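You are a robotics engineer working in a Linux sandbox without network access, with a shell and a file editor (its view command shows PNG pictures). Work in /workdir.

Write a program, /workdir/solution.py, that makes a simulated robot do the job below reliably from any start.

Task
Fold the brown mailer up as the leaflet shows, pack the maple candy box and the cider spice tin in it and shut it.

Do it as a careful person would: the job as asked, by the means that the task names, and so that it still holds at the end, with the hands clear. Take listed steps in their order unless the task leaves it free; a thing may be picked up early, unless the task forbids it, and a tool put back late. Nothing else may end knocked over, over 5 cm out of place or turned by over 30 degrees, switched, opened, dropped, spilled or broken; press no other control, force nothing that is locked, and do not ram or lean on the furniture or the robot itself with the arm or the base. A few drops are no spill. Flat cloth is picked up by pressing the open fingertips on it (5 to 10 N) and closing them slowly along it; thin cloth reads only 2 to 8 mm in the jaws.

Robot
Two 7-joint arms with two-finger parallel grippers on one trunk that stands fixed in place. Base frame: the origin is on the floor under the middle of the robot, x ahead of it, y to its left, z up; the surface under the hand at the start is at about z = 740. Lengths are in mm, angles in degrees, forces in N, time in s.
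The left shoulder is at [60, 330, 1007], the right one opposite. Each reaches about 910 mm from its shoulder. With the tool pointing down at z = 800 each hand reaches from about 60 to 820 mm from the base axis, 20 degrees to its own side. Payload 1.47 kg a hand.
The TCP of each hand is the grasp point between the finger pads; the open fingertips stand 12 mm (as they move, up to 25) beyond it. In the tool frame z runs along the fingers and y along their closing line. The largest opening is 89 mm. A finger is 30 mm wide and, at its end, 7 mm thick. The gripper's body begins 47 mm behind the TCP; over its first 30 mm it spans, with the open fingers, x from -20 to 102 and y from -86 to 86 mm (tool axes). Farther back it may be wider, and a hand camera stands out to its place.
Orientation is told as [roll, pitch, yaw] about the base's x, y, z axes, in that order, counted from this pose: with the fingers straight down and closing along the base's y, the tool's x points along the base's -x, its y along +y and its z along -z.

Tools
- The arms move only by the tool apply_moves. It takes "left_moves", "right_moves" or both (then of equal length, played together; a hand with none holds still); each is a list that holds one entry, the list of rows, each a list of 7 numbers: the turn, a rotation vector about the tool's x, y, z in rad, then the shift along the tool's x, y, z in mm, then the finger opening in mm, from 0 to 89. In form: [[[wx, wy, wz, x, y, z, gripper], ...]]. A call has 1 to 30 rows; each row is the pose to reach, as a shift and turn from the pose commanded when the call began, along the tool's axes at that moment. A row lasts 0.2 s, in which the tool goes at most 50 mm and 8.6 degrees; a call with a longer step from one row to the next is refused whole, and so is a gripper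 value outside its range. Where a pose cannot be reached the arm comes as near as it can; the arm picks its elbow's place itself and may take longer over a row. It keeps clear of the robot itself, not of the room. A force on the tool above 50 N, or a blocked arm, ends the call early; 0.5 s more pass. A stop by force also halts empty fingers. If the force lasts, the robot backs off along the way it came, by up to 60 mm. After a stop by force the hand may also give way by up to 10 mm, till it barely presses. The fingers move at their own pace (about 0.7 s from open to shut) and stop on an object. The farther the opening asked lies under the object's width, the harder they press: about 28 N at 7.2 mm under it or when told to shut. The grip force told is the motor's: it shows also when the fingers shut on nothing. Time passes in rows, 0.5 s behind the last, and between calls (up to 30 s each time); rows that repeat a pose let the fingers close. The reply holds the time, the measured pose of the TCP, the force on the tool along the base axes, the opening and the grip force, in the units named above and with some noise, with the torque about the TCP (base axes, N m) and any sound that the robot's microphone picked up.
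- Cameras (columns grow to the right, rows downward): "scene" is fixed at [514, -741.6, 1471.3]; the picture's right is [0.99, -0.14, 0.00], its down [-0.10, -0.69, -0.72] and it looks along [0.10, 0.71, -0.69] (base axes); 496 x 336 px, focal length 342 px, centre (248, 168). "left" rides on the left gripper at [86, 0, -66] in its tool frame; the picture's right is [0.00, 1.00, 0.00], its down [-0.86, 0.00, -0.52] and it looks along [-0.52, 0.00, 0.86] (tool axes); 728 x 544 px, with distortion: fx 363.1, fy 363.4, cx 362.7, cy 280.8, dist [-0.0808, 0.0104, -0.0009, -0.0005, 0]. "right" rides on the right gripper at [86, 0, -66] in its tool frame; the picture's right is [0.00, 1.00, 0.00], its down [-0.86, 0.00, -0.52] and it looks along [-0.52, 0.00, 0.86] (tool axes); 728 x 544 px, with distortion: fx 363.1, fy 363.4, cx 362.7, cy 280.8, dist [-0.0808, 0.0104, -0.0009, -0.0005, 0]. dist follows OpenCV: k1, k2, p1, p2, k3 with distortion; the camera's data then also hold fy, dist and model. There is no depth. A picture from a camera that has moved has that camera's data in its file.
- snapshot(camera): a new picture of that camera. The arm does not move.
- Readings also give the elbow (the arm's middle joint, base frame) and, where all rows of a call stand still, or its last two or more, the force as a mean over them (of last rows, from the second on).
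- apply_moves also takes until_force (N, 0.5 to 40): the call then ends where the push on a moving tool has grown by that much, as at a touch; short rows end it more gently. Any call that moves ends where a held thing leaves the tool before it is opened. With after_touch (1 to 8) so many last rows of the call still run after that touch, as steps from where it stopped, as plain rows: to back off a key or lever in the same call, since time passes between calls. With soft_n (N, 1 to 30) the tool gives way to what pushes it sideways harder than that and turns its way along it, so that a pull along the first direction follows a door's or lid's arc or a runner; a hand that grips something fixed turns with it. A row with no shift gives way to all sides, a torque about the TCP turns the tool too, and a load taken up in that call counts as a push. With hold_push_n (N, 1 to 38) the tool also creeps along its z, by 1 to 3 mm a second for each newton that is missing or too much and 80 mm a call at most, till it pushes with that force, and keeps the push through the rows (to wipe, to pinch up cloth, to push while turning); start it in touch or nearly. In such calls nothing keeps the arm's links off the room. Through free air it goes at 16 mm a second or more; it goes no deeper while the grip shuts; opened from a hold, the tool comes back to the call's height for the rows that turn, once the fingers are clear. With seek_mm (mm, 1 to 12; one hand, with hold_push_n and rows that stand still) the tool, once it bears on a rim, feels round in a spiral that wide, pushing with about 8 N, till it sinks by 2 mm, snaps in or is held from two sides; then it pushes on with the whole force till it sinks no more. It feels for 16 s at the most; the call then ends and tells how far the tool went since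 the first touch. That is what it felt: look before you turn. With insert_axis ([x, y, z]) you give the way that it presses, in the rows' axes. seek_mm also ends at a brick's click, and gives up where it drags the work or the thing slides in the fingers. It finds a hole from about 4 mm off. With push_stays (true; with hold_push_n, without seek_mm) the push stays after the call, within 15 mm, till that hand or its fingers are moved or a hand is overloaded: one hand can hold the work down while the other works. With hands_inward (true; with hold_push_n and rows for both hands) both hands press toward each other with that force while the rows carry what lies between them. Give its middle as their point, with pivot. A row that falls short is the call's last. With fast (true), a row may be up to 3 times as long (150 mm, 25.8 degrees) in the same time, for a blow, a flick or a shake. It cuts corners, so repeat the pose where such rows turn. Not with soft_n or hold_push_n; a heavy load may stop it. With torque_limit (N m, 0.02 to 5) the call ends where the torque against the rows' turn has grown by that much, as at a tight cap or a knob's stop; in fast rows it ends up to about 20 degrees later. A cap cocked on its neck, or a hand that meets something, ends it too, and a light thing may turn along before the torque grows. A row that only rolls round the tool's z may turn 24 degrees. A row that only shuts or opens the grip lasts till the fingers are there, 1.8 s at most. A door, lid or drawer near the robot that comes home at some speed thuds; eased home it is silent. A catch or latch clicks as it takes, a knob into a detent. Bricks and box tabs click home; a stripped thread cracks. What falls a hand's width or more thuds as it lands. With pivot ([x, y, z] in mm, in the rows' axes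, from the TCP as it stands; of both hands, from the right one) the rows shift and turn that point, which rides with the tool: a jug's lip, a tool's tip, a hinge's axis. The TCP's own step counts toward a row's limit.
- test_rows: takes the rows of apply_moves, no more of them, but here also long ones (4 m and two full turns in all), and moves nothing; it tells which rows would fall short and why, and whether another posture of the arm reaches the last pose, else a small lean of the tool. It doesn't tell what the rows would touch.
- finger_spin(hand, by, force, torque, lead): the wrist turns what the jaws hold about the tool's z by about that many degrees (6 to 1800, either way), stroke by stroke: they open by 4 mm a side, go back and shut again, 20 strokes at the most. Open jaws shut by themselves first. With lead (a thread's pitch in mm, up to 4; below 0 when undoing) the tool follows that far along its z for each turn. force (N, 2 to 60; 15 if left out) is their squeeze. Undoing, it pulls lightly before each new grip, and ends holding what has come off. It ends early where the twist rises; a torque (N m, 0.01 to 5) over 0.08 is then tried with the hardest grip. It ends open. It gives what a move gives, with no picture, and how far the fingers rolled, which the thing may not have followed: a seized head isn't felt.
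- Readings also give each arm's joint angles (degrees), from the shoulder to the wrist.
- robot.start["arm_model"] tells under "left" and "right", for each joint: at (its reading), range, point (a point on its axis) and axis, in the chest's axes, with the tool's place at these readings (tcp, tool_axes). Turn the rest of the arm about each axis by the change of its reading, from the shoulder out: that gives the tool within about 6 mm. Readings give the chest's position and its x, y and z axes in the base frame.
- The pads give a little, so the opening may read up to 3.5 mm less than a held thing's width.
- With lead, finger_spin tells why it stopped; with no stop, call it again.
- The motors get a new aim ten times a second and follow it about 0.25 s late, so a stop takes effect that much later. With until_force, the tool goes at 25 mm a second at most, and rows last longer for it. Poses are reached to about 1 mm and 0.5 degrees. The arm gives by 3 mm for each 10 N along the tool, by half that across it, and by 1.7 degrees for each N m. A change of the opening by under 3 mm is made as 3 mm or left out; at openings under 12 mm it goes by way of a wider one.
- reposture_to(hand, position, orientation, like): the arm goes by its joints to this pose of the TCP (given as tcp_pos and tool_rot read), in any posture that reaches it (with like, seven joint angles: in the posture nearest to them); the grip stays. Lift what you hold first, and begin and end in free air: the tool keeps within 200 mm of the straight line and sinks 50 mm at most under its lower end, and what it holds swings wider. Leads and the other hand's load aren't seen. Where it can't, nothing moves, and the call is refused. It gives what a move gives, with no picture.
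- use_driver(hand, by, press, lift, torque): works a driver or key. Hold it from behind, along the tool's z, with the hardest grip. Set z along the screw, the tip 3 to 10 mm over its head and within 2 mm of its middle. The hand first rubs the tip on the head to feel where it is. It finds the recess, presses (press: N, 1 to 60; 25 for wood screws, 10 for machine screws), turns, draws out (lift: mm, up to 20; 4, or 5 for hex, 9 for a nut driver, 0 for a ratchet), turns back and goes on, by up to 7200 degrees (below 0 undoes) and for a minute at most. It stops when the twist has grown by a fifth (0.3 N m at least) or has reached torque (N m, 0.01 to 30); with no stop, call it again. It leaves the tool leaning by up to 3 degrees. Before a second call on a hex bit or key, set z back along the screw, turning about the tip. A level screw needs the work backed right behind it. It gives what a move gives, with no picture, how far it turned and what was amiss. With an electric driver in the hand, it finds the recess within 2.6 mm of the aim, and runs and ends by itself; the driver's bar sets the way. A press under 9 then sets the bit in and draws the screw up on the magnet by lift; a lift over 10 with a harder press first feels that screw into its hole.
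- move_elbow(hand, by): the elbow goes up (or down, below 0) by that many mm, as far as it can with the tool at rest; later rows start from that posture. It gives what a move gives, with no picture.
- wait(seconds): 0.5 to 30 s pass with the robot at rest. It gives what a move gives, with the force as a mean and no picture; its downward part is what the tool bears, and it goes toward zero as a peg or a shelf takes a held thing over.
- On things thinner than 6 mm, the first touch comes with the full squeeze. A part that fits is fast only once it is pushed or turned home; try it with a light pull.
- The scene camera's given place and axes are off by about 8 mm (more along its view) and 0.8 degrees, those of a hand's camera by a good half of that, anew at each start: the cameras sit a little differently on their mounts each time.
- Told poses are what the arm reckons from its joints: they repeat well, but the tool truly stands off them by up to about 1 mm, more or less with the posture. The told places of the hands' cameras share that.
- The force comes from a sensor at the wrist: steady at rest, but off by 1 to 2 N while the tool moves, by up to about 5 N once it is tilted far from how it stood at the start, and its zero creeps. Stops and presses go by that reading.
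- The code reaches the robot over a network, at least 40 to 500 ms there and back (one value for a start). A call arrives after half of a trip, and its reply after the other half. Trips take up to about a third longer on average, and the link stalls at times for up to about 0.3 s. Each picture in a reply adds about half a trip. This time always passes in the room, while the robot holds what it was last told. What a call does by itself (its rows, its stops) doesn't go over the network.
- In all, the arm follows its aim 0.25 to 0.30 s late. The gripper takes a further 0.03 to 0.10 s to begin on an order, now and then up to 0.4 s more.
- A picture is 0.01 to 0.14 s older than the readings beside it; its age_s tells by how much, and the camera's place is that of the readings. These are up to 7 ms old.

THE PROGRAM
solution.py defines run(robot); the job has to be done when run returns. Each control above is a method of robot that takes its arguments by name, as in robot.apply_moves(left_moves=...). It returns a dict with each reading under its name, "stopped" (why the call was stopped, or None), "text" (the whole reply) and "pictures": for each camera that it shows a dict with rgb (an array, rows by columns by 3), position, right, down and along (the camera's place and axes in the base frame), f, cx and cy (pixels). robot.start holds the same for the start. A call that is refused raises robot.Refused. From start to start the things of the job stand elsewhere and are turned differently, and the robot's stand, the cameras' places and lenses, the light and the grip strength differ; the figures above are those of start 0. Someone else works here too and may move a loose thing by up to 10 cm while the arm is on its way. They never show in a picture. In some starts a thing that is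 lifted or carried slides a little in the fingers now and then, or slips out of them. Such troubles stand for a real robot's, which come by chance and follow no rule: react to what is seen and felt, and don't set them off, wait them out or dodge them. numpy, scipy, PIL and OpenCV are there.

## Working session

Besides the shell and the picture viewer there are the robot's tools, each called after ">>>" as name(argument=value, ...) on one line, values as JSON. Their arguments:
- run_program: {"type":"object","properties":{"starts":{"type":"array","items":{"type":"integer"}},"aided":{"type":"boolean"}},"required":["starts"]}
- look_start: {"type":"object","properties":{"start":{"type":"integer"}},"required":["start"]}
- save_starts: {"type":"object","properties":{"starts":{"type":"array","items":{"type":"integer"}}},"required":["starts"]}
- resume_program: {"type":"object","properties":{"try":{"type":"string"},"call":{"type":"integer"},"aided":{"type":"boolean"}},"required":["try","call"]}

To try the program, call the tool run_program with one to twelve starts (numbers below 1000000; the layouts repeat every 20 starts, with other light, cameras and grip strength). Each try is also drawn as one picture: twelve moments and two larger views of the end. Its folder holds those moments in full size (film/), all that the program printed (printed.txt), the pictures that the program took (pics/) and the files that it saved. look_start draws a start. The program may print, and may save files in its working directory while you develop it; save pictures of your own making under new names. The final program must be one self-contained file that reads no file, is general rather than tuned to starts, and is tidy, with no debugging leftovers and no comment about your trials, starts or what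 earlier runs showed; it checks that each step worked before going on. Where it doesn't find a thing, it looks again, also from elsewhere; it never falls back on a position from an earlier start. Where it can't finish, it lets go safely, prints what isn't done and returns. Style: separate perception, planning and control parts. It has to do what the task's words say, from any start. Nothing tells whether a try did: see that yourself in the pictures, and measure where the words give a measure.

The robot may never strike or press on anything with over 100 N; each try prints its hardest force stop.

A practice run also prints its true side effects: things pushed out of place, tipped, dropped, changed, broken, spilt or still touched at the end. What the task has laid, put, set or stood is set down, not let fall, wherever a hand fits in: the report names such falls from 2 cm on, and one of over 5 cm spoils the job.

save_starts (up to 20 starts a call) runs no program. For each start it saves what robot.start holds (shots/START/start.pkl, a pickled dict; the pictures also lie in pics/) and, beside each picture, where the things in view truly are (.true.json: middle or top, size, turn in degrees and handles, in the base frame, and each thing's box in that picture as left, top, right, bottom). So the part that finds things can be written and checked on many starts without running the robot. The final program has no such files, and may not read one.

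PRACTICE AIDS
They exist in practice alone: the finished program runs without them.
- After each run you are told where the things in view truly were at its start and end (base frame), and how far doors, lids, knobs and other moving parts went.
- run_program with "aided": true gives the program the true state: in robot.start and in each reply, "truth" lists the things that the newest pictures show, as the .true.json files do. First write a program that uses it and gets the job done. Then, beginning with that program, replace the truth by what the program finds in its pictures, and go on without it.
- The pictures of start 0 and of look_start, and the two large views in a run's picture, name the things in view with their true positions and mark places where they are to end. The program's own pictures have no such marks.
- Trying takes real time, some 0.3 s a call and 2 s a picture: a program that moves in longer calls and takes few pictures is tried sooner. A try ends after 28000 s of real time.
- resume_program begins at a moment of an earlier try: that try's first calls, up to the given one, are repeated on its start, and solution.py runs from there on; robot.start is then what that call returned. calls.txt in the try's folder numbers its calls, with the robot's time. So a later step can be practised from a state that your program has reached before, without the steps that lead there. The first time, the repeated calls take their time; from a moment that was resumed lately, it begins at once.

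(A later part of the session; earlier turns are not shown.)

```bash
cd /workdir; cat src/a_geometry.py src/c_planning.py
```

```text
"""Fold a one-piece card mailer, pack a candy box and a spice tin in it and shut it.

The flat blank is slid to the table's front edge, so that fingers can get under its panels. One hand then pins
the mailer while the other folds. Card springs back, so each crease is bent well past its angle and held there.

Parts: geometry (frames, the mailer's panels), perception (the hand cameras), planning (waypoints, no side
effects), control (the arms) and the job (the steps with their checks).

The mailer's frame has u toward its lid, v to its left and w up from the table top. Units: mm, degrees, N, s.
"""
import itertools
import math
import re
from collections import namedtuple

import cv2
import numpy as np
from scipy.spatial.transform import Rotation

# ======================================================================================================================
# Geometry
# ======================================================================================================================

X, Y, Z = np.eye(3)
HANDS = ("left", "right")
SIDE = {"left": 1, "right": -1}
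OTHER = {"left": "right", "right": "left"}
TOOL_DOWN = np.diag([-1.0, 1.0, -1.0])
NOMINAL_TABLE_Z = 740.0


class Trouble(Exception):
    """A step did not go as planned."""


def vec(*values):
    return np.array(values, float)


def sind(angle):
    return math.sin(math.radians(angle))


def cosd(angle):
    return math.cos(math.radians(angle))


def turn(axis, angle):
    """The rotation matrix about a unit axis."""
    x, y, z = axis
    cross = np.array([[0.0, -z, y], [z, 0.0, -x], [-y, x, 0.0]])
    return np.eye(3) + sind(angle) * cross + (1 - cosd(angle)) * cross @ cross


def turn_between(first, second):
    """The rotation vector (rad) from one orientation to another, in the first one's axes."""
    return Rotation.from_matrix(first.T @ second).as_rotvec()


def wrap(angle, period=360.0):
    return (angle + period / 2) % period - period / 2


class Frame:
    """An upright frame on the table top."""

    def __init__(self, x, y, z, yaw):
        self.origin, self.yaw, self.axes = vec(x, y, z), float(yaw), turn(Z, yaw)

    def to_base(self, points):
        return self.origin + np.asarray(points, float) @ self.axes.T

    def to_local(self, points):
        return (np.asarray(points, float) - self.origin) @ self.axes

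    def moved(self, du, dv, dyaw=0.0):
        return Frame(*self.to_base((du, dv, 0)), self.yaw + dyaw)

    def blend(self, other, share):
        return Frame(*(self.origin + share * (other.origin - self.origin)), self.yaw + share * (other.yaw - self.yaw))

    def near(self, other, distance, angle):
        return np.linalg.norm((self.origin - other.origin)[:2]) <= distance and abs(self.yaw - other.yaw) <= angle


CARD = 3.0
HALF_DEPTH, HALF_WIDTH, WALL, WALL_TOP, LID = 54.0, 98.0, 59.0, 7.0, 104.0
EAR_HINGE, EAR_END, STRIP_EDGE, WING_HINGE = 95.0, 145.0, 55.5, 87.5
LID_HINGE_W = WALL + CARD / 2
RIM_W = WALL + CARD

Panel = namedtuple("Panel", "parent hinge axis outline")


def make_panels():
    """The panels of the flat blank: convex outlines in (u, v), each hinged on its parent."""
    def both_sides(half):
        return half + [(u, -v) for u, v in reversed(half)]

    panels = {
        "floor": (None, (0, 0), (0, 1), both_sides([(-54, 98), (54, 98)])),
        "front": ("floor", (-54, 0), (0, 1), both_sides([(-113, 95), (-54, 95)])),
        "back": ("floor", (54, 0), (0, -1), both_sides([(54, 95), (113, 95)])),
        "lid": ("back", (113, 0), (0, -1), both_sides([(113, 87.5), (217, 87.5)])),
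        "flap": ("lid", (217, 0), (0, -1), both_sides([(217, 82.5), (252, 82.5), (264, 76), (270, 63)])),
    }
    ear = [(57, 95), (57, 145), (95, 145), (110, 119), (111, 95)]
    wing = [(115, 87.5), (210.5, 87.5), (192.5, 136.7), (159, 136.7), (133, 119), (120, 103)]
    for hand, s in SIDE.items():
        for name, parent, hinge, outline in (
                ("front ear", "front", 95, [(-u, v) for u, v in ear]),
                ("back ear", "back", 95, ear),
                ("outer", "floor", 98, [(-55.5, 98), (55.5, 98), (55.5, 157), (-55.5, 157)]),
                ("top", f"{hand} outer", 157, [(-53, 157), (53, 157), (53, 164), (-53, 164)]),
                ("inner", f"{hand} top", 164, [(-51.5, 164), (51.5, 164), (48.3, 221.5), (-48.3, 221.5)]),
                ("wing", "lid", 87.5, wing)):
            panels[f"{hand} {name}"] = (parent, (0, s * hinge), (s, 0), [(u, s * v) for u, v in outline])
    for name, (parent, hinge, axis, outline) in panels.items():
        outline = np.array(outline, float)
        if cv2.contourArea(outline.astype(np.float32), oriented=True) < 0:
            outline = outline[::-1]
        panels[name] = Panel(parent, vec(*hinge, CARD / 2), vec(*axis, 0), outline)
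    return panels


PANELS = make_panels()


def panel_poses(angles):
    """Each panel's (rotation, shift) from the flat blank to the mailer's frame, at these fold angles."""
    poses = {}
    for name, panel in PANELS.items():
        rotation, shift = poses.get(panel.parent, (np.eye(3), np.zeros(3)))
        fold = turn(panel.axis, angles.get(name, 0.0))
        poses[name] = (rotation @ fold, shift + rotation @ (panel.hinge - fold @ panel.hinge))
    return poses


Item = namedtuple("Item", "name length width height")
CANDY = Item("maple candy box", 110.0, 55.0, 16.0)
TIN = Item("cider spice tin", 85.0, 52.0, 16.0)


# ======================================================================================================================
# Planning
# ======================================================================================================================

# A pose of the TCP with the finger opening and the speed toward it in mm a row. None keeps what was there.
Waypoint = namedtuple("Waypoint", "position rotation gap speed", defaults=(None, None, None, 40.0))
STAY = Waypoint()

OVERHANG = 27.0  # The floor's middle lies this far behind the table's edge while the walls are folded.
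INSET = 90.0  # And this far once the box is formed.


def fingers(gap):
    return Waypoint(gap=gap)


def shifted(waypoint, shift, speed=40.0):
    return waypoint._replace(position=waypoint.position + shift, speed=speed)


def finger_reach(gap):
    """How far the fingertips stand beyond the TCP."""
    return float(np.interp(gap, [0, 15, 30, 45, 60, 75, 89], [23.8, 24.3, 24.1, 22.8, 20.4, 16.6, 11.5]))


def upright(yaw=0.0, pitch=0.0, lean=0.0):
    """Fingers down. At yaw 0 they close along v; pitch tips the hand toward the robot and lean toward the left."""
    return turn(X, -lean) @ turn(Y, -pitch) @ turn(Z, yaw) @ TOOL_DOWN


def pointing(heading, slope, camera_side):
    """Fingers along a heading (0 is u, 90 is v) and sloping down, with the camera toward the given side."""
    along = vec(cosd(heading) * cosd(slope), sind(heading) * cosd(slope), -sind(slope))
    side = camera_side - along * (along @ camera_side)
    side /= np.linalg.norm(side)
    return np.column_stack([side, np.cross(along, side), along])


def tips_at(frame, point, rotation, gap=0.0, speed=40.0):
    """The waypoint that puts the middle between the fingertips at a point of the frame."""
    rotation = frame.axes @ rotation
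    return Waypoint(frame.to_base(point) - finger_reach(gap) * rotation[:, 2], rotation, gap, speed)


def contact(rotation, push, gap=0.0, finger=0):
    """From the middle between the tips to where they first meet a face that they push.

    Finger 1 or -1 means that finger alone (on the tool's +y or -y side), 0 means both.
    """
    corners = np.array([(x, side * (gap / 2 + y), z) for side in ([finger] if finger else [1, -1])
                        for x in (-15, 15) for y, z in ((0, 0), (7, 0), (12, -6))]) @ rotation.T
    depth = corners @ push
    return corners[depth > depth.max() - 1.2].mean(0)


def push_at(frame, point, push, rotation, speed=40.0):
    """The waypoint at which the shut fingers touch a face at this point."""
    return tips_at(frame, vec(*point) - contact(rotation, push), rotation, 0.0, speed)


def look_pose(frame, hand, outward=False):
    """Beside and above the mailer, with the camera toward the robot or outward."""
    s = SIDE[hand]
    if outward:
        return tips_at(frame, (10, s * 175, 180), upright(-s * 90))
    return tips_at(frame, (-10, s * 155, 200), upright(s * 10))


# ---- Sliding the blank ---------------------------------------------------------------------------------------------

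def cage_corners(frame, goal, flat=True):
    """Where each hand's fingers push a side strip: in its corner with an ear, or near its end once a wall is up.

    For a wide turn, two diagonal corners cage the blank; the front one is taken on the side that lies farther on
    the table. Else each hand takes the corner from which it pushes its side the way that it has to go.
    """
    if abs(frame.yaw - goal.yaw) > 8:
        ends = {hand: s if frame.yaw > goal.yaw else -s for hand, s in SIDE.items()}
    else:
        ends = {hand: 1 if frame.to_local(goal.to_base((0, s * 160, 0)))[0] < 0 else -1 for hand, s in SIDE.items()}
    corner = vec(STRIP_EDGE + 7.5, EAR_END + 15.5) if flat else vec(58, 200)
    return {hand: corner * (ends[hand], s) for hand, s in SIDE.items()}


def cage_pose(frame, corner, clearance, height, speed=40.0):
    way = np.sign(corner)
    return tips_at(frame, (*(corner + clearance * way), height), upright(-way[1] * 90), 0.0, speed)


def slide_frames(frame, goal):
    count = int(max(np.linalg.norm(goal.origin - frame.origin) / 12, abs(goal.yaw - frame.yaw) / 3)) + 1
    return [frame.blend(goal, k / count) for k in range(count + 1)]


def room_for_slide(frame, goal, item, place):
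    """How far an item stays from the blank and the fingers, leaving out what only moves away from it."""
    tips = [corner + 12 * np.sign(corner) + vec((-14, -17), (14, -17), (14, 17), (-14, 17))
            for corner in cage_corners(frame, goal).values()]
    room = np.inf
    for outlines in ([panel.outline for panel in PANELS.values()], tips):
        points = np.vstack([np.linspace(outline, np.roll(outline, -1, 0), 8).reshape(-1, 2) for outline in outlines])
        points = np.column_stack([points, np.zeros(len(points))])
        local = np.array([place.to_local(step.to_base(points)) for step in slide_frames(frame, goal)])
        gaps = np.linalg.norm(np.maximum(np.abs(local[..., :2]) - (item.length / 2, item.width / 2), 0), axis=2).min(1)
        if outlines is tips or gaps.min() < max(gaps[0] - 2, 2):
            room = min(room, gaps.min())
    return room


def work_place(frame, table_edge, places):
    """Where to fold, near the robot's middle, and the items that are in the way there."""
    def in_the_way(goal):
        return [item for item, place in places.items() if room_for_slide(frame, goal, item, place) < 10]

    goals = [table_edge.moved(OVERHANG, v) for v in sorted(range(-70, 51, 10), key=lambda v: abs(v + 10))]
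    goal = min(goals, key=lambda goal: len(in_the_way(goal)))
    return goal, in_the_way(goal)


def parking_place(frame, goal, item, place):
    """The nearest place farther out where an item is clear of the slide."""
    s = np.sign(goal.to_local(place.origin)[1])
    for distance in range(30, 200, 10):
        spot = Frame(*(place.origin + s * distance * goal.axes[:, 1]), place.yaw)
        if room_for_slide(frame, goal, item, spot) > 35:
            break
    return spot


# ---- Back and front wall -------------------------------------------------------------------------------------------

LEANING = upright(-90, pitch=40)
HOLDING = upright(0, pitch=4)


def leaning_press(frame, u, height, speed=40.0):
    """The left hand leans toward the robot, so that the back wall can be folded over toward it."""
    return push_at(frame, (u, 20, height), -Z, LEANING, speed)


def back_pusher(frame, angle, radius, heading, slope, v=-70.0, speed=25.0):
    """The right hand's shut fingers come from the side and push the back wall, or the lid on it, from below."""
    push = vec(-sind(angle), 0, cosd(angle))
    point = vec(HALF_DEPTH + radius * cosd(angle), v, CARD / 2 + radius * sind(angle)) - CARD / 2 * push
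    over = max(angle, 90)
    return push_at(frame, point, push, pointing(heading, slope, vec(sind(over), 0, -cosd(over))), speed)


def back_wall_paths(frame):
    """Up by the tuck flap, down along the lid to the wall and over; and the way back."""
    fold = [(22, 190, 91, 22), (30, 190, 93, 18), (40, 190, 95, 15), (50, 190, 97, 15), (60, 190, 100, 15),
            (70, 190, 103, 15), (80, 190, 106, 15), (88, 190, 108, 15), (88, 120, 108, 17), (90, 70, 108, 20),
            (92, 46, 108, 23), (105, 46, 106, 24), (120, 46, 106, 27), (130, 46, 106, 30), (141, 46, 106, 32)]
    back = [(120, 48, 108, 27), (100, 50, 108, 22), (80, 54, 108, 21), (60, 64, 108, 21), (55, 75, 108, 21, -175)]
    return [back_pusher(frame, *pose) for pose in fold], [back_pusher(frame, *pose) for pose in back]


def front_wall_paths(frame):
    """The left hand's fingers hook under the overhanging front wall and fold it over; and the way back."""
    rotation, v = upright(-90, pitch=37), 60

    def pusher(angle, radius):
        push = vec(sind(angle), 0, cosd(angle))
        point = vec(-HALF_DEPTH - radius * cosd(angle), v, CARD / 2 + radius * sind(angle)) - CARD / 2 * push
        return push_at(frame, point, push, rotation, 20)

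    hook = [push_at(frame, (u, v, w), Z, rotation) for u, w in ((-130, 110), (-130, 30), (-126, -22), (-100, -22))]
    fold = [pusher(angle, 46) for angle in (0, 15, 30, 45, 60, 75, 90, 105, 120, 130, 137)]
    return hook + fold, [pusher(angle, 48) for angle in (120, 100, 80, 60)] + [hook[0]]


def ear_paths(frame, hand, wall, wall_angle):
    """The fingers come from the side and sweep an ear round to the inside of its wall; and the way back."""
    s, way = SIDE[hand], 1 if wall == "back" else -1
    rotation, name = pointing(-s * (103 if wall == "back" else 87), 36, X), f"{hand} {wall} ear"

    def pusher(angle, radius=31.0, clearance=0.0):
        pose, shift = panel_poses({wall: wall_angle, name: angle})[name]
        point = pose @ vec(way * (HALF_DEPTH + 31), s * (EAR_HINGE + radius), -clearance) + shift
        return tips_at(frame, point - contact(rotation, pose[:, 2] * (1, 1, 0)) * (1, 1, 0), rotation, 0.0, 20)

    start = pusher(0, clearance=14)
    fold = [shifted(start, frame.axes @ vec(0, s * 50, 10)), start]
    fold += [pusher(angle) for angle in (0, 20, 40, 60, 80, 100, 120, 140, 152, 163)]
    back = [pusher(angle, radius) for angle, radius in ((140, 34), (120, 36), (100, 38), (80, 42), (60, 50))]
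    return fold, back + [tips_at(frame, (0, s * 180, 48), rotation)]


def straightening_path(frame, angles, front):
    """The right hand nudges the back wall upright by the tuck flap, and the front wall too if that is asked."""
    rotation, shift = panel_poses(angles)["flap"]
    u, _, top = rotation @ vec(268, 0, 0) + shift
    points = [(20, -175, 255, 40), (u + 45, -125, 255, 40), (u + 45, -62, 240, 40), (u + 45, -62, top - 28, 40),
              (72, -62, 185, 20), (135, -62, 185, 15), (135, -62, 245, 40), (-40, -90, 245, 40)]
    if front:
        points += [(-110, -62, 130, 40), (-110, -62, 42, 40), (-70, -62, 42, 10), (-98, -62, 42, 8)]
    return [tips_at(frame, point[:3], upright(), 0.0, point[3]) for point in points]


# ---- Side walls ----------------------------------------------------------------------------------------------------

def strip_point(outer, roll, radius):
    """A point on the inner wall's underside and its normal, as (distance out, w), with the strip rolled so far."""
    def way(angle):
        return vec(cosd(angle), sind(angle))

    inner = outer + 2 * roll
    normal = way(inner + 90)
    point = vec(HALF_WIDTH, CARD / 2) + WALL * way(outer) + WALL_TOP * way(outer + roll) + radius * way(inner)
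    return point - CARD / 2 * normal, normal


def side_rotation(hand, lean, yaw):
    return upright(SIDE[hand] * yaw, 4 + lean / 8, SIDE[hand] * lean)


def strip_pusher(frame, hand, outer, roll, u, lean, yaw, gap=0.0, radius=42.0, speed=20.0):
    """The fingers push the end of a side strip; when they are open, the one nearer the box's middle does."""
    s, rotation = SIDE[hand], side_rotation(hand, lean, yaw)
    (out, w), (push_out, push_w) = strip_point(outer, roll, radius)
    offset = contact(rotation, vec(0, s * push_out, push_w), gap, -s if gap else 0) * (0, 1, 1)
    return tips_at(frame, vec(u, s * out, w) - offset, rotation, gap, speed)


def strip_lift_path(frame, hand, table_edge):
    """Hook under the part of a side strip that overhangs the table and lift it."""
    s, rotation = SIDE[hand], side_rotation(hand, 40, 99)
    u = -table_edge.to_local(frame.to_base((0, s * 215, 0)))[0] - 15
    hook = [push_at(frame, (u, s * v, w), Z, rotation) for v, w in ((236, 125), (236, 60), (236, -10), (208, -10))]
    lift = [(0, 0, u, 40, 99), (12, 3, u, 40, 99), (24, 5, u + 8, 40, 95), (36, 6, -28, 40, 90),
            (48, 6, -18, 38, 90), (60, 6, -12, 32, 90)]
    return hook + [strip_pusher(frame, hand, *pose) for pose in lift]


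def strip_crease_path(frame, hand):
    """Crease the outer wall's foot and leave the strip, which then stands half up."""
    up = [(75, 6, -10, 25, 90), (84, 6, -10, 20, 90), (90, 6, -10, 16, 90)]
    down = [(75, 4, -8, 22, 90), (60, 2, -6, 28, 90), (42, 0, -4, 32, 90), (28, 0, -4, 32, 90)]
    path = [strip_pusher(frame, hand, *pose) for pose in up] + [STAY] * 8
    path += [strip_pusher(frame, hand, *pose) for pose in down]
    return path + [shifted(path[-1], frame.axes @ vec(0, SIDE[hand] * 35, 25))]


def strip_return_path(frame, hand):
    """Get under a strip that stands half up."""
    under = strip_pusher(frame, hand, 25, 0, -4, 32, 90)
    return [shifted(under, frame.axes @ vec(0, SIDE[hand] * 35, w)) for w in (90, 15)] + [under]


def strip_regrip_path(frame, hand, outer):
    """Straddle a strip that has sprung back curled and stand it up again."""
    s, gap = SIDE[hand], 52.0

    def straddle(angle, lean, clearance, height):
        wall = turn(X, s * (angle - 90))
        rotation = wall @ turn(X, -s * lean) @ HOLDING
        outer_tip = vec(0, s * HALF_WIDTH, CARD / 2) + wall @ vec(-4, s * (CARD / 2 + clearance), height)
        return tips_at(frame, outer_tip - s * gap / 2 * rotation[:, 1], rotation, gap, 12)

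    poses = [(outer, 5, 30, 150), (outer, 12, 14, 90), (outer, 15, 12, 44), (outer, 15, 0, 44), (65, 15, 0, 44),
             (78, 15, 0, 44), (90, 15, 0, 44), (90, 0, 1, 44)]
    return [straddle(*pose) for pose in poses if pose[0] >= outer]


def ear_grip_path(frame, wall_angle):
    """The left hand takes the ends of both left ears; pulling them down stands the front and back wall upright."""
    height = 10 + 0.85 * (90 - wall_angle)
    return [tips_at(frame, (0, 64, 76), HOLDING), tips_at(frame, (1, 96, 76), HOLDING, 40),
            tips_at(frame, (1, 96, height), HOLDING, 40, 20), ear_pull_pose(frame, height)] + [STAY] * 3


def ear_pull_pose(frame, height):
    return tips_at(frame, (0, EAR_HINGE, height), HOLDING, 0.0, 4)


def strip_roll_paths(frame, hand):
    """Stand the outer wall up and roll the strip over it; then straddle the wall and pinch it shut at its foot."""
    s = SIDE[hand]
    over = [(60, 4, -8, 28, 90), (75, 6, -6, 22, 90), (84, 6, -6, 14, 85), (88, 6, -8, 8, 70), (88, 6, -8, 5, 50),
            (88, 6, -8, 3, 25), (88, 6, -8, 0, 0), (89, 15, -6, 0, 0), (89, 25, -6, 0, 0), (89, 35, -6, 0, 0),
            (89, 45, -6, 0, 0)]
    straddle = [strip_pusher(frame, hand, 90, roll, -4, 0, 0, outside - strip_point(90, roll, radius)[0][0], radius, 6)
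                for roll, radius, outside in ((45, 42, 116), (52, 42, 116), (60, 42, 114), (62, 42, 104),
                                              (68, 45, 102), (74, 50, 101))]
    pinch = [tips_at(frame, (-4, s * (99.7 - gap / 2), 9), HOLDING, gap, 2) for gap in (32, 22, 16, 9)]
    return [strip_pusher(frame, hand, *pose) for pose in over], straddle, pinch + [fingers(0)] + [STAY] * 3


def wall_top_pose(frame, hand, height, gap=0.0, speed=40.0):
    return tips_at(frame, (-4, SIDE[hand] * 94.8, height), HOLDING, gap, speed)


# ---- Lid -----------------------------------------------------------------------------------------------------------

def wing_paths(frame, hand):
    """With the lid upright, one open finger sweeps a wing round and both pinch it onto the lid; and the way back."""
    s = SIDE[hand]
    rotation = upright(s * 90, 0, s * 70)

    def pusher(angle, behind=None, radius=37.0):
        push = vec(-cosd(angle), -s * sind(angle), 0)
        point = vec(HALF_DEPTH - radius * sind(angle), s * (WING_HINGE + radius * cosd(angle)), 122) - CARD / 2 * push
        gap = 62.0 if behind is None else min(62.0, behind - point[0])
        offset = contact(rotation, push, gap, s)
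        return tips_at(frame, point - (offset[0], offset[1], 10), rotation, gap, 15)

    start = pusher(-25)
    fold = [shifted(start, frame.axes @ vec(0, s * 70, 60)), shifted(start, frame.axes @ vec(0, s * 40, 0)), start]
    fold += [pusher(angle) for angle in (0, 20, 40, 60, 80, 95)]
    fold += [pusher(*pose) for pose in ((105, 64), (120, 58), (135, 56.5), (150, 56), (165, 55.5))]
    back = [pusher(*pose) for pose in ((150, 66), (130, 66, 38), (110, 66, 39), (90, None, 40), (70, None, 46))]
    return fold, back + [tips_at(frame, (20, s * 195, 155), rotation, 62)]


def flap_paths(frame, lid_angle):
    """The right hand takes the tuck flap from above and swings the lid back under it, which bends the flap."""
    def grip(back, gap=0.0, above=14.0, v=-45.0, speed=15.0):
        tilt = max(back, 0) * 17 / 95
        hinge = vec(HALF_DEPTH + LID * sind(back), v, LID_HINGE_W + LID * cosd(back))
        return tips_at(frame, hinge + above * vec(-sind(tilt), 0, cosd(tilt)), upright(90, tilt), gap, speed)

    take = [grip(-lid_angle, 0, 110, -135, 40), grip(-lid_angle, 60, 75, speed=40), grip(-lid_angle, 60, speed=25),
            grip(-lid_angle)] + [STAY] * 3
    fold = [grip(back) for back in (10, 20, 30, 40, 50, 60, 70, 80, 88, 95)]
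    back = [grip(back) for back in (85, 75, 65, 54)] + [grip(54, 40), STAY, grip(54, 40, 100, speed=25)]
    return take, fold, back


RIM_HOLDING = turn(Y, -12) @ upright(-90, 0, 9)


def rim_press(frame, height, speed=40.0):
    """The left fingertips on the outer edge of the left wall's top, clear of the lid as it comes down."""
    return tips_at(frame, (-28, 108, height), RIM_HOLDING, 0.0, speed)


def lid_point(opening, behind):
    """The point on the lid's outer face that lies so far behind the flap's crease, with the lid open so far."""
    return (vec(HALF_DEPTH, -25, LID_HINGE_W) + (LID - behind) * vec(-cosd(opening), 0, sind(opening))
            + CARD / 2 * vec(sind(opening), 0, cosd(opening)))


def lid_pusher(frame, opening, behind, tilt, gap, speed=20.0):
    """The rear one of the open fingers pushes the lid. With tilt the hand leans away from the robot."""
    rotation, slant = upright(90, -tilt), 90 - opening + tilt
    point = lid_point(opening, behind) + rotation[:, 1] * (gap / 2 + behind * sind(min(slant, 0)))
    point += vec(sind(opening), 0, cosd(opening)) * 7 * max(0.0, -cosd(slant))
    return tips_at(frame, point, rotation, gap, speed)


def corner_grip(frame, opening, flap, below):
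    """One fingertip on the lid and one on the tuck flap set the angles of both."""
    slope = opening - flap
    hinge = vec(HALF_DEPTH - LID * cosd(opening), -25, LID_HINGE_W + LID * sind(opening))
    front = hinge + below * vec(-cosd(slope), 0, sind(slope)) + CARD / 2 * vec(sind(slope), 0, cosd(slope))
    span = front - lid_point(opening, 40)
    tilt = math.degrees(math.atan2(span[2], -span[0]))
    return tips_at(frame, front - span / 2, upright(90, -tilt), np.linalg.norm(span), 8)


def closing_paths(frame, lid_angle):
    """Swing the lid forward, bend the flap in behind the front wall, then let go of the flap and push the lid home."""
    opening = 90 - lid_angle
    swing = [(155, 10, 12), (145, 11, 12), (130, 14, 12), (115, 22, 14), (100, 30, 16), (90, 35, 18), (75, 40, 24),
             (60, 40, 30)]
    swing = [pose for pose in swing if pose[0] < max(opening + 12, 61)]
    start = shifted(lid_pusher(frame, *swing[0], 85), frame.axes @ vec(12, 0, 0))
    above = tips_at(frame, (frame.to_local(start.position)[0] - 30, -90, 260), upright(90), 85)
    forward = [above, shifted(start._replace(rotation=frame.axes @ upright(90, -5)), 75 * Z), start]
    forward += [lid_pusher(frame, *pose, 85) for pose in swing]
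    tuck = [corner_grip(frame, *pose) for pose in ((58, 64, 32), (50, 76, 32), (44, 90, 30), (38, 104, 28),
                                                   (35, 116, 26), (28, 116, 26), (23, 113, 26), (19, 109, 26))]
    home = [lid_pusher(frame, *pose, speed=4) for pose in ((18, 40, -22, 46), (16, 40, -8, 50), (13, 38, 6, 52),
                                                          (7, 36, 12, 52), (0, 34, 12, 52), (-3, 34, 12, 52))]
    return forward, tuck, home


# ---- Packing -------------------------------------------------------------------------------------------------------

GRIP_HEIGHT = 5.0  # The fingertips' height above an item's underside.
WIDE_OPEN, SQUEEZE = 84.0, 8.0


def item_pose(place, item, hand, height, gap, speed=40.0):
    """Across an item, at the one of its two yaws that the wrist reaches, with the tips that high once they grip."""
    s = SIDE[hand]
    yaw = s * 125 + wrap(place.yaw - s * 125, 180)
    return tips_at(place, (0, 0, height), upright(yaw - place.yaw), item.width, speed)._replace(gap=gap)


def box_pose(frame, item, hand, point, gap, speed=40.0):
    """With a held item lying along the mailer."""
    return tips_at(frame, point, upright(SIDE[hand] * 90), item.width, speed)._replace(gap=gap)


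def packing_path(frame, item, hand, place, level):
    """Carry an item low over the table, lift it over the side wall and lower it as far as the fingers fit in."""
    gap, beside = item.width - SQUEEZE, SIDE[hand] * 200
    points = [(-10, beside, 24, 25), (-10, beside, 82, 20), (-10, 0, 82, 25), (2, 0, 76, 15), (2, 0, 45, 15),
              (2, 0, max(18.0, level + GRIP_HEIGHT + 0.5), 4)]
    return [item_pose(place, item, hand, 24, gap, 10)] + [box_pose(frame, item, hand, point, gap, speed)
                                                          for *point, speed in points]
```

```bash
cd /workdir; cat src/b_perception.py
```

```text
# ======================================================================================================================
# Perception
# ======================================================================================================================

class View:
    """A picture with its camera model. The mount is the camera's own error: a shift and a turn in its axes."""

    def __init__(self, camera, picture, mount=np.zeros(6)):
        self.camera, self.picture = camera, picture
        self.focal = vec(picture["f"], picture.get("fy", picture["f"]))
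        self.centre = vec(picture["cx"], picture["cy"])
        self.dist = np.array(picture.get("dist", np.zeros(5)), float)
        self.rgb = cv2.GaussianBlur(np.asarray(picture["rgb"], np.float32), (0, 0), 0.8)
        self.set_mount(mount)

        red, green, blue = np.moveaxis(cv2.GaussianBlur(self.rgb, (0, 0), 1.0) + 4, 2, 0)
        warmth, yellowness = np.log(red / green), np.log(green / blue)
        greenish = (warmth < -0.06) & (green > blue) & (green > 60)
        if greenish.mean() > 0.02:
            cast, light = np.median(warmth[greenish]) + 0.19, np.median(green[greenish])
        else:
            cast, light = 0.0, 130.0
        dark = (np.maximum(red, green) < 0.52 * light) & (np.abs(warmth - cast - 0.1) < 0.2) & (yellowness < 0.3)
        dark = cv2.morphologyEx((dark | (red + green < 60)).astype(np.uint8), cv2.MORPH_OPEN, np.ones((9, 9)))
        self.gripper = cv2.dilate(dark, np.ones((7, 7))) > 0
        self.green = (warmth < cast - 0.05) & ~self.gripper
        self.card = (np.abs(warmth - cast - 0.18) < 0.13) & (yellowness > 0.14) & ~self.gripper
        self.red = (warmth > cast + 0.1) & (yellowness < 0.42 * warmth + 0.04) & (red > 0.8 * light)
        self.white = ((np.minimum(red, blue) > min(1.25 * light, 190)) & (yellowness < 0.2 + cast / 2)
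                      & (np.abs(warmth - cast / 2) < 0.13))
        self.pale = (green > 0.7 * light) & (np.abs(warmth - cast - 0.02) < 0.09) & (yellowness < 0.25 + cast / 2)

    def set_mount(self, mount):
        told = np.column_stack([self.picture[key] for key in ("right", "down", "along")])
        self.position = np.asarray(self.picture["position"], float) + told @ mount[:3]
        self.axes = told @ Rotation.from_rotvec(np.radians(mount[3:])).as_matrix()

    def project(self, points):
        """Pixels of points in the base frame; those out of the lens's field come out far off the picture."""
        local = (points - self.position) @ self.axes
        depth = np.maximum(local[..., 2], 1e-3)
        x, y = local[..., 0] / depth, local[..., 1] / depth
        r2 = np.minimum(x * x + y * y, 3.0)
        k1, k2, p1, p2, k3 = self.dist
        scale = 1 + r2 * (k1 + r2 * (k2 + r2 * k3))
        bent = np.stack([x * scale + 2 * p1 * x * y + p2 * (r2 + 2 * x * x),
                         y * scale + 2 * p2 * x * y + p1 * (r2 + 2 * y * y)], -1)
        return np.where(r2[..., None] < 3.0, self.centre + self.focal * bent, -1e4)

    def sample(self, image, pixels, outside=0.0):
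        pixels = np.asarray(pixels, np.float32)
        return cv2.remap(image.astype(np.float32, copy=False), pixels[..., 0], pixels[..., 1], cv2.INTER_LINEAR,
                         borderValue=outside)


class Plan:
    """A level raster over the work area: rows run along x, columns along y."""

    def __init__(self, z, step, x_range=(280, 940), y_range=(-700, 700)):
        self.step, self.corner = step, vec(x_range[0], y_range[0])
        x, y = np.meshgrid(np.arange(*x_range, step), np.arange(*y_range, step), indexing="ij")
        self.points = np.stack([x, y, np.full(x.shape, z)], -1)

    def place(self, row, column):
        return self.corner + self.step * vec(row, column)


def locate_blank(views, table_z):
    """The rough frame of the flat blank by its outline on the green top, or None."""
    plan = Plan(table_z + CARD, 4.0)
    evidence = sum(view.sample(view.card * 1.0 - view.green, view.project(plan.points)) for view in views)
    evidence = cv2.copyMakeBorder(np.clip(evidence, -1, 1), 80, 80, 80, 80, cv2.BORDER_CONSTANT, value=0)
    best = (0.0, None)
    for yaw in range(-70, 71, 2):
        shape = np.zeros((161, 161), np.uint8)
        for panel in PANELS.values():
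            corners = panel.outline @ turn(Z, yaw)[:2, :2].T / plan.step + 80
            cv2.fillConvexPoly(shape, np.round(corners[:, ::-1] * 16).astype(np.int32), 1, shift=4)
        ring = cv2.dilate(shape, np.ones((9, 9))) - shape
        template = (shape / shape.sum() - ring / ring.sum()).astype(np.float32) / 2
        _, score, _, (column, row) = cv2.minMaxLoc(cv2.matchTemplate(evidence, template, cv2.TM_CCORR))
        if score > best[0]:
            best = (score, Frame(*plan.place(row, column), table_z, yaw))
    return best[1] if best[0] > 0.55 else None


def locate_table_edge(views, table_z):
    """A frame on the table's front edge with u pointing onto the table, or None. A wooden rim borders the green."""
    rim = 4.5
    plan = Plan(table_z, 1.0, (280, 640), (-450, 450))
    found = []
    for view in views:
        pixels = view.project(plan.points[:, ::5])
        rgb = view.sample(view.rgb, pixels)
        green = (view.sample(view.green, pixels) > 0.5).astype(np.uint8)
        green = cv2.morphologyEx(green, cv2.MORPH_OPEN, np.ones((15, 7)))
        wood = rgb[..., 0] > 1.18 * rgb[..., 1] + 2
        for column, row in enumerate(green.argmax(0)):
            if row > 5 and wood[row - 4:row, column].any():
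                found.append(plan.place(row - 0.5, 5 * column))
    if len(found) < 30:
        return None
    x, y = np.array(found).T
    offset, slope = np.median(x), 0.0
    for band in (25, 8, 3):
        close = np.abs(x - offset - slope * y) < band
        if close.sum() < 25:
            return None
        slope, offset = np.polyfit(y[close], x[close], 1)
    return Frame(offset - rim, 0.0, table_z, -math.degrees(math.atan(slope)))


def locate_item(view, item, table_z, level=0.0):
    """The frame of an item (u along its length) by its white top or label, or None.

    It lies on the table, or in the mailer at a level above it.
    """
    plan = Plan(table_z + level + item.height, 1.5)
    pixels = view.project(plan.points)
    white, pale, red, green = (view.sample(mask, pixels) > 0.5
                               for mask in (view.white, view.pale, view.red, view.green))
    unseen = view.sample(view.gripper, pixels, outside=1.0) > 0.5
    brightness = view.sample(view.rgb[..., 0], pixels)
    label = vec(item.length, item.width) * ((1, 1) if item is CANDY else (0.9, 0.8))
    for face in (white, white | pale):
        bright = cv2.morphologyEx((face | red).astype(np.uint8), cv2.MORPH_CLOSE, np.ones((5, 5)))
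        for contour in cv2.findContours(bright, cv2.RETR_EXTERNAL, cv2.CHAIN_APPROX_NONE)[0]:
            (column, row), sides, angle = cv2.minAreaRect(contour)
            size = np.sort(sides)[::-1] * plan.step
            if np.any(size < label - 9) or np.any(size > label + 20):
                continue
            blob = cv2.drawContours(np.zeros_like(bright), [contour], 0, 1, -1)
            inside, grown = blob > 0, cv2.dilate(blob, np.ones((5, 5))) > 0
            ring = (cv2.dilate(blob, np.ones((21, 21))) > 0) & ~grown & ~unseen
            if (unseen[grown].any() or inside.sum() * plan.step ** 2 < 0.7 * size.prod()
                    or not level and green[ring].mean() < 0.4 or face[inside].mean() < 0.4
                    or np.median(brightness[ring]) > 0.7 * np.median(brightness[face & inside])):
                continue
            if item is TIN:
                m = cv2.moments(blob, True)
                heading = math.degrees(math.atan2(2 * m["mu11"], m["mu20"] - m["mu02"])) / 2
            else:
                heading = angle if sides[0] > sides[1] else angle + 90
            return Frame(*plan.place(row, column), table_z, 90 - heading)
    return None


def make_edge_samples(spacing=5.0):
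    """Points along the panels' borders: the panel's number, the point, and the way out of the panel there."""
    numbers, points, outward = [], [], []
    for number, panel in enumerate(PANELS.values()):
        for start, end in zip(panel.outline, np.roll(panel.outline, -1, 0)):
            length = np.linalg.norm(end - start)
            count = int(length // spacing) - 1
            for share in (np.arange(count) + 1) / (count + 1):
                numbers.append(number)
                points.append((*(start + share * (end - start)), CARD / 2))
                outward.append(((end - start)[1] / length, (start - end)[0] / length, 0))
    return np.array(numbers), np.array(points), np.array(outward)


EDGE_PANEL, EDGE_POINT, EDGE_OUTWARD = make_edge_samples()


class Shape:
    """The mailer at a place with its fold angles."""

    def __init__(self, frame, angles):
        self.frame, self.angles = frame, dict(angles)
        poses = panel_poses(angles).values()
        self.rotations = np.array([frame.axes @ rotation for rotation, _ in poses])
        self.shifts = np.array([frame.to_base(shift) for _, shift in poses])

    def changed(self, step, free):
        """The shape after a step in u, v, yaw and the free angles."""
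        folded = {name: self.angles.get(name, 0.0) + change for name, change in zip(free, step[3:])}
        return Shape(self.frame.moved(*step[:3]), {**self.angles, **folded})

    def place(self, numbers, points):
        return np.einsum("nij,nj->ni", self.rotations[numbers], points) + self.shifts[numbers]

    def first_hit(self, eye, targets, skip):
        """Where the rays from the eye through the targets first meet a panel: the distance and its number, or -1."""
        rays = (targets - eye) / np.linalg.norm(targets - eye, axis=1)[:, None]
        nearest, hit = np.full(len(rays), np.inf), np.full(len(rays), -1)
        for number, panel in enumerate(PANELS.values()):
            origin, local = (eye - self.shifts[number]) @ self.rotations[number], rays @ self.rotations[number]
            distance = (CARD / 2 - origin[2]) / np.where(np.abs(local[:, 2]) < 1e-6, 1e-6, local[:, 2])
            sides = np.roll(panel.outline, -1, 0) - panel.outline
            reach = (origin[:2] + distance[:, None] * local[:, :2])[:, None] - panel.outline
            inside = ((sides[:, 0] * reach[..., 1] - sides[:, 1] * reach[..., 0])
                      > -1.5 * np.linalg.norm(sides, axis=1)).all(1)
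            closer = inside & (distance > 0) & (distance < nearest) & (skip != number)
            nearest[closer], hit[closer] = distance[closer], number
        return nearest, hit


class Outline:
    """The edges of a shape that a view should show, each with the picture's edges found along its normal."""

    def __init__(self, view, shape, table_edge, reach):
        self.view, self.reach = view, reach
        middle = shape.place(EDGE_PANEL, EDGE_POINT)
        normals = shape.rotations[EDGE_PANEL][:, :, 2]
        outward = np.einsum("nij,nj->ni", shape.rotations[EDGE_PANEL], EDGE_OUTWARD)
        sight = middle - view.position
        distance = np.linalg.norm(sight, axis=1)
        across = np.cross(sight, np.cross(normals, outward))
        across /= np.linalg.norm(across, axis=1)[:, None] + 1e-9
        across *= np.where((across * outward).sum(1) < 0, -1, 1)[:, None]
        faces = np.sign((across * normals).sum(1))
        points = EDGE_POINT + faces[:, None] * Z * CARD / 2
        rims = shape.place(EDGE_PANEL, points)

        front, _ = shape.first_hit(view.position, rims, EDGE_PANEL)
        beyond, behind = shape.first_hit(view.position, rims + 4 * across, EDGE_PANEL)
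        level = np.abs((shape.rotations[behind][:, :, 2] * normals).sum(1)) > 0.9
        step_down = np.where(behind >= 0, beyond - distance, 1e3) * np.abs((sight * normals).sum(1)) / distance
        hidden = (front < distance - 6) | (behind >= 0) & (step_down < np.where(level, 9, 0))
        ground = view.position + sight * ((table_edge.origin[2] - view.position[2])
                                          / np.minimum(sight[:, 2], -1e-3))[:, None]
        on_green = (behind < 0) & (table_edge.to_local(ground)[:, 0] > 10)

        pixels = view.project(rims)
        along = view.project(rims + np.cross(normals, outward)) - pixels
        along /= np.linalg.norm(along, axis=1)[:, None] + 1e-9
        normal = along[:, ::-1] * (1, -1)
        normal *= np.sign(((view.project(rims + across) - pixels) * normal).sum(1))[:, None]
        keep = ~hidden & (view.sample(view.gripper, pixels[None], outside=1.0)[0] < 0.01)

        self.numbers, self.points, self.on_green = EDGE_PANEL[keep], points[keep], on_green[keep]
        self.pixels, self.normal = pixels[keep], normal[keep]
        self.offsets, self.strengths = self.find_edges(along[keep]) if keep.any() else (np.zeros((0, 6)),) * 2

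    def find_edges(self, along):
        """The six clearest edges on each normal: their offsets in pixels and their strengths from 0 to 1."""
        view, steps = self.view, np.arange(-self.reach - 2, self.reach + 3.0)
        lines = self.pixels[:, None] + steps[None, :, None] * self.normal[:, None]
        rgb = np.mean([view.sample(view.rgb, lines + k * along[:, None]) for k in (-2, 0, 2)], 0) + 4
        blocked = view.sample(view.gripper, lines, outside=1.0) > 0.01
        level = (rgb[:, 2:] + rgb[:, :-2]).mean(2) / 2
        slope = (rgb[:, 2:] - rgb[:, :-2]) / level[..., None] / 2
        greening, shading = (slope[..., 1] - slope[..., 0]) / 0.05, slope.mean(2) / 0.04
        response = np.where(self.on_green[:, None], np.maximum(greening, 0), np.hypot(greening, shading))
        response[blocked[:, 2:] | blocked[:, :-2]] = 0
        before, peak, after = response[:, :-2], response[:, 1:-1], response[:, 2:]
        offsets = steps[2:-2] + np.clip((after - before) / (2 * (2 * peak - before - after) + 1e-9), -0.5, 0.5)
        strengths = np.where((peak > before) & (peak >= after), peak ** 3 / (peak ** 3 + 0.4), 0)
        strengths *= np.where(self.on_green, 1.0, 0.6)[:, None]
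        best = np.argsort(-strengths, axis=1)[:, :6]
        return np.take_along_axis(offsets, best, 1), np.take_along_axis(strengths, best, 1)

    def drift(self, shape):
        """How far each edge point of another shape lies from this outline's, along the normal."""
        return ((self.view.project(shape.place(self.numbers, self.points)) - self.pixels) * self.normal).sum(1)


def align_edges(slopes, offsets, strengths, prior, spread, search):
    """The step of the parameters that lays the model's edges on the picture's, and each edge point's support.

    An edge point moves by slopes @ step. The step is expected at prior, give or take spread. With search, the
    best of many random steps are polished; else only the zero step is.
    """
    def match(step, width):
        weights = strengths * np.exp(-0.5 * ((offsets - (slopes @ step)[:, None]) / width) ** 2)
        best = weights.argmax(1)[:, None]
        return np.take_along_axis(offsets, best, 1)[:, 0], np.take_along_axis(weights, best, 1)[:, 0]

    def merit(step, width):
        return match(step, width)[1].sum() - 2 * (((step - prior) / spread) ** 2).sum()

    def polish(step):
        for width in (4, 3, 2.2, 1.6, 1.2, 1.2):
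            targets, weights = match(step, width)
            weighted = slopes.T * weights / (2 + width) ** 2
            step = np.linalg.solve(weighted @ slopes + np.diag(spread ** -2.0),
                                   weighted @ targets + prior / spread ** 2)
        return step

    def scan(step):
        for k in range(3, len(step)):
            trials = [step + np.eye(len(step))[k] * spread[k] * t for t in np.linspace(-2, 2, 21)]
            step = max(trials, key=lambda trial: merit(trial, 2.0))
        return step

    starts = [np.zeros(len(spread))]
    if search:
        trials = np.zeros((600, len(spread)))
        trials[:, :3] = prior[:3] + np.random.default_rng(0).normal(size=(600, 3)) * spread[:3]
        starts += sorted(trials, key=lambda trial: -merit(trial, 3.0))[:8]
        starts = [scan(polish(scan(start))) for start in starts]
    step = max((polish(start) for start in starts), key=lambda trial: merit(trial, 1.5))
    return step, match(step, 2.0)[1]


Fit = namedtuple("Fit", "shape quality evidence")


def fit_mailer(views, guess, table_edge, play, slack=(8.0, 8.0, 3.0)):
    """Fit the mailer's place, and the angles named in play (each with its likely error), to the views' edges.

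    The result's quality is the share of the edge points that were found. Its evidence weighs each of them against
    the chance of finding an edge there anyway.
    """
    free, spread = list(play), vec(*slack, *play.values())
    shape, total = guess, np.zeros(len(spread))
    for reach, search in ((36, True), (20, True), (14, False)):
        outlines = [Outline(view, shape, table_edge, reach) for view in views]
        if sum(len(outline.numbers) for outline in outlines) < 30:
            return Fit(guess, 0.0, -np.inf)
        nudged = [shape.changed(step, free) for step in 0.1 * np.eye(len(spread))]
        slopes = np.vstack([np.column_stack([outline.drift(s) / 0.1 for s in nudged]) for outline in outlines])
        offsets = np.vstack([outline.offsets for outline in outlines])
        strengths = np.vstack([outline.strengths for outline in outlines])
        step, weights = align_edges(slopes, offsets, strengths, -total, spread, search)
        shape, total = shape.changed(step, free), total + step
    found, chance = weights > 0.2, np.clip((strengths > 0.25).sum(1) * 5 / (2 * reach), 0.1, 0.75)
    return Fit(shape, found.mean(), np.log(np.where(found, 0.75 / chance, 0.25 / (1 - chance))).sum())


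def calibrate(views, guess, table_edge):
    """Find the flat blank and the errors of both hand cameras' mounts together, from views with different yaws."""
    spread = vec(20, 20, 6, *([3.0] * 3 + [0.35] * 3) * 2)
    shape, total = Shape(guess, {}), np.zeros(len(spread))

    def mount(values, camera):
        return values[3:].reshape(2, 6)[HANDS.index(camera)]

    def drift(outline, step):
        outline.view.set_mount(mount(total + step, outline.view.camera))
        return outline.drift(shape.changed(step[:3], []))

    for width in (12, 6, 3, 1.5, 1.5):
        for view in views:
            view.set_mount(mount(total, view.camera))
        outlines = [Outline(view, shape, table_edge, int(2.5 * width) + 3) for view in views]
        slopes = np.vstack([np.column_stack([drift(outline, step) / 0.05 for step in 0.05 * np.eye(len(spread))])
                            for outline in outlines])
        offsets = np.vstack([outline.offsets for outline in outlines])
        strengths = np.vstack([outline.strengths * outline.on_green[:, None] for outline in outlines])
        step = np.zeros(len(spread))
        for _ in range(5):
            weights = strengths * np.exp(-0.5 * ((offsets - (slopes @ step)[:, None]) / width) ** 2)
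            targets = (weights * offsets).sum(1) / (weights.sum(1) + 1e-9)
            weighted = slopes.T * weights.max(1) / (1 + width) ** 2
            step = np.linalg.solve(weighted @ slopes + np.diag(spread ** -2.0),
                                   weighted @ targets - total / spread ** 2)
        shape, total = shape.changed(step[:3], []), total + step
    for view in views:
        view.set_mount(mount(total, view.camera))
    quality = (weights.max(1) > 0.3).sum() / max(1, sum(outline.on_green.sum() for outline in outlines))
    return shape.frame, {hand: mount(total, hand) for hand in HANDS}, quality


class Tracker:
    """What is known about the work, kept up to date from the hand cameras."""

    def __init__(self, camera):
        self.camera = camera
        self.mounts = {hand: np.zeros(6) for hand in HANDS}
        self.table_z = NOMINAL_TABLE_Z
        self.frame = self.edge = None
        self.angles, self.places = {}, {}
        self.outcomes = [{}]

    def views(self, hands=HANDS):
        return [View(hand, self.camera(hand), self.mounts[hand]) for hand in hands]

    def find_blank(self, views):
        self.frame = locate_blank(views, self.table_z)
        self.edge = locate_table_edge(views, self.table_z) or self.edge
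        return self.frame is not None and self.edge is not None

    def calibrate(self, views):
        frame, mounts, quality = calibrate(views, self.frame, self.edge)
        if quality < 0.75:
            return False
        self.frame, self.mounts = frame, mounts
        self.edge = locate_table_edge(views, self.table_z) or self.edge
        return True

    def find_item(self, item, views):
        """Take the item's place from the nearest view that shows it."""
        found = [(np.linalg.norm(view.position - place.origin), k, place) for k, view in enumerate(views)
                 for place in [locate_item(view, item, self.table_z)] if place]
        if found:
            self.places[item] = min(found)[2]
        return bool(found)

    def shows_packed(self, item, level, view):
        place = locate_item(view, item, self.table_z, level)
        return bool(place) and np.all(np.abs(self.frame.to_local(place.origin)[:2]) < (HALF_DEPTH, HALF_WIDTH))

    def anticipate(self, angles):
        """Panels are about to be folded to these angles. Each may get there, stop part way or stay as it is."""
        ranges = [np.linspace(goal, last, 2 + int(abs(goal - last) // 45))
                  for name, goal in angles.items() for last in [self.angles.get(name, 0.0)]]
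        self.outcomes = [dict(zip(angles, outcome)) for outcome in itertools.product(*ranges)]

    def follow(self, views, play, least_quality=0.62):
        """Update the mailer's place and the angles in play. False if it is not about where it was."""
        fits = [fit_mailer(views, Shape(self.frame, {**self.angles, **outcome}), self.edge,
                           {**play, **dict.fromkeys(outcome, 12.0)}) for outcome in self.outcomes]
        fit = max(fits, key=lambda fit: fit.evidence + 20 * (fit is fits[0]))
        if fit.quality < least_quality:
            return False
        self.frame, self.angles, self.outcomes = fit.shape.frame, fit.shape.angles, [{}]
        return True

    def search(self, views, play):
        """Find the mailer even if it has been moved."""
        last, grid = self.frame, range(-80, 81, 40)
        angles = [{**self.angles, **outcome} for outcome in self.outcomes]
        guesses = [Shape(last, each) for each in angles]
        guesses += [Shape(last.moved(du, dv, dyaw), angles[0]) for du in grid for dv in grid for dyaw in (-12, 12)]
        fits = [fit_mailer(views, guess, self.edge, {}, (16.0, 16.0, 7.0)) for guess in guesses]
        self.frame = max(fits, key=lambda fit: fit.evidence).shape.frame
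        if self.follow(views, play, 0.55):
            return True
        self.frame = last
        return False

    def inset(self, v=0.0):
        """How far the floor's middle line, there along its length, lies behind the table's edge."""
        return self.edge.to_local(self.frame.to_base((0, v, 0)))[0]
```

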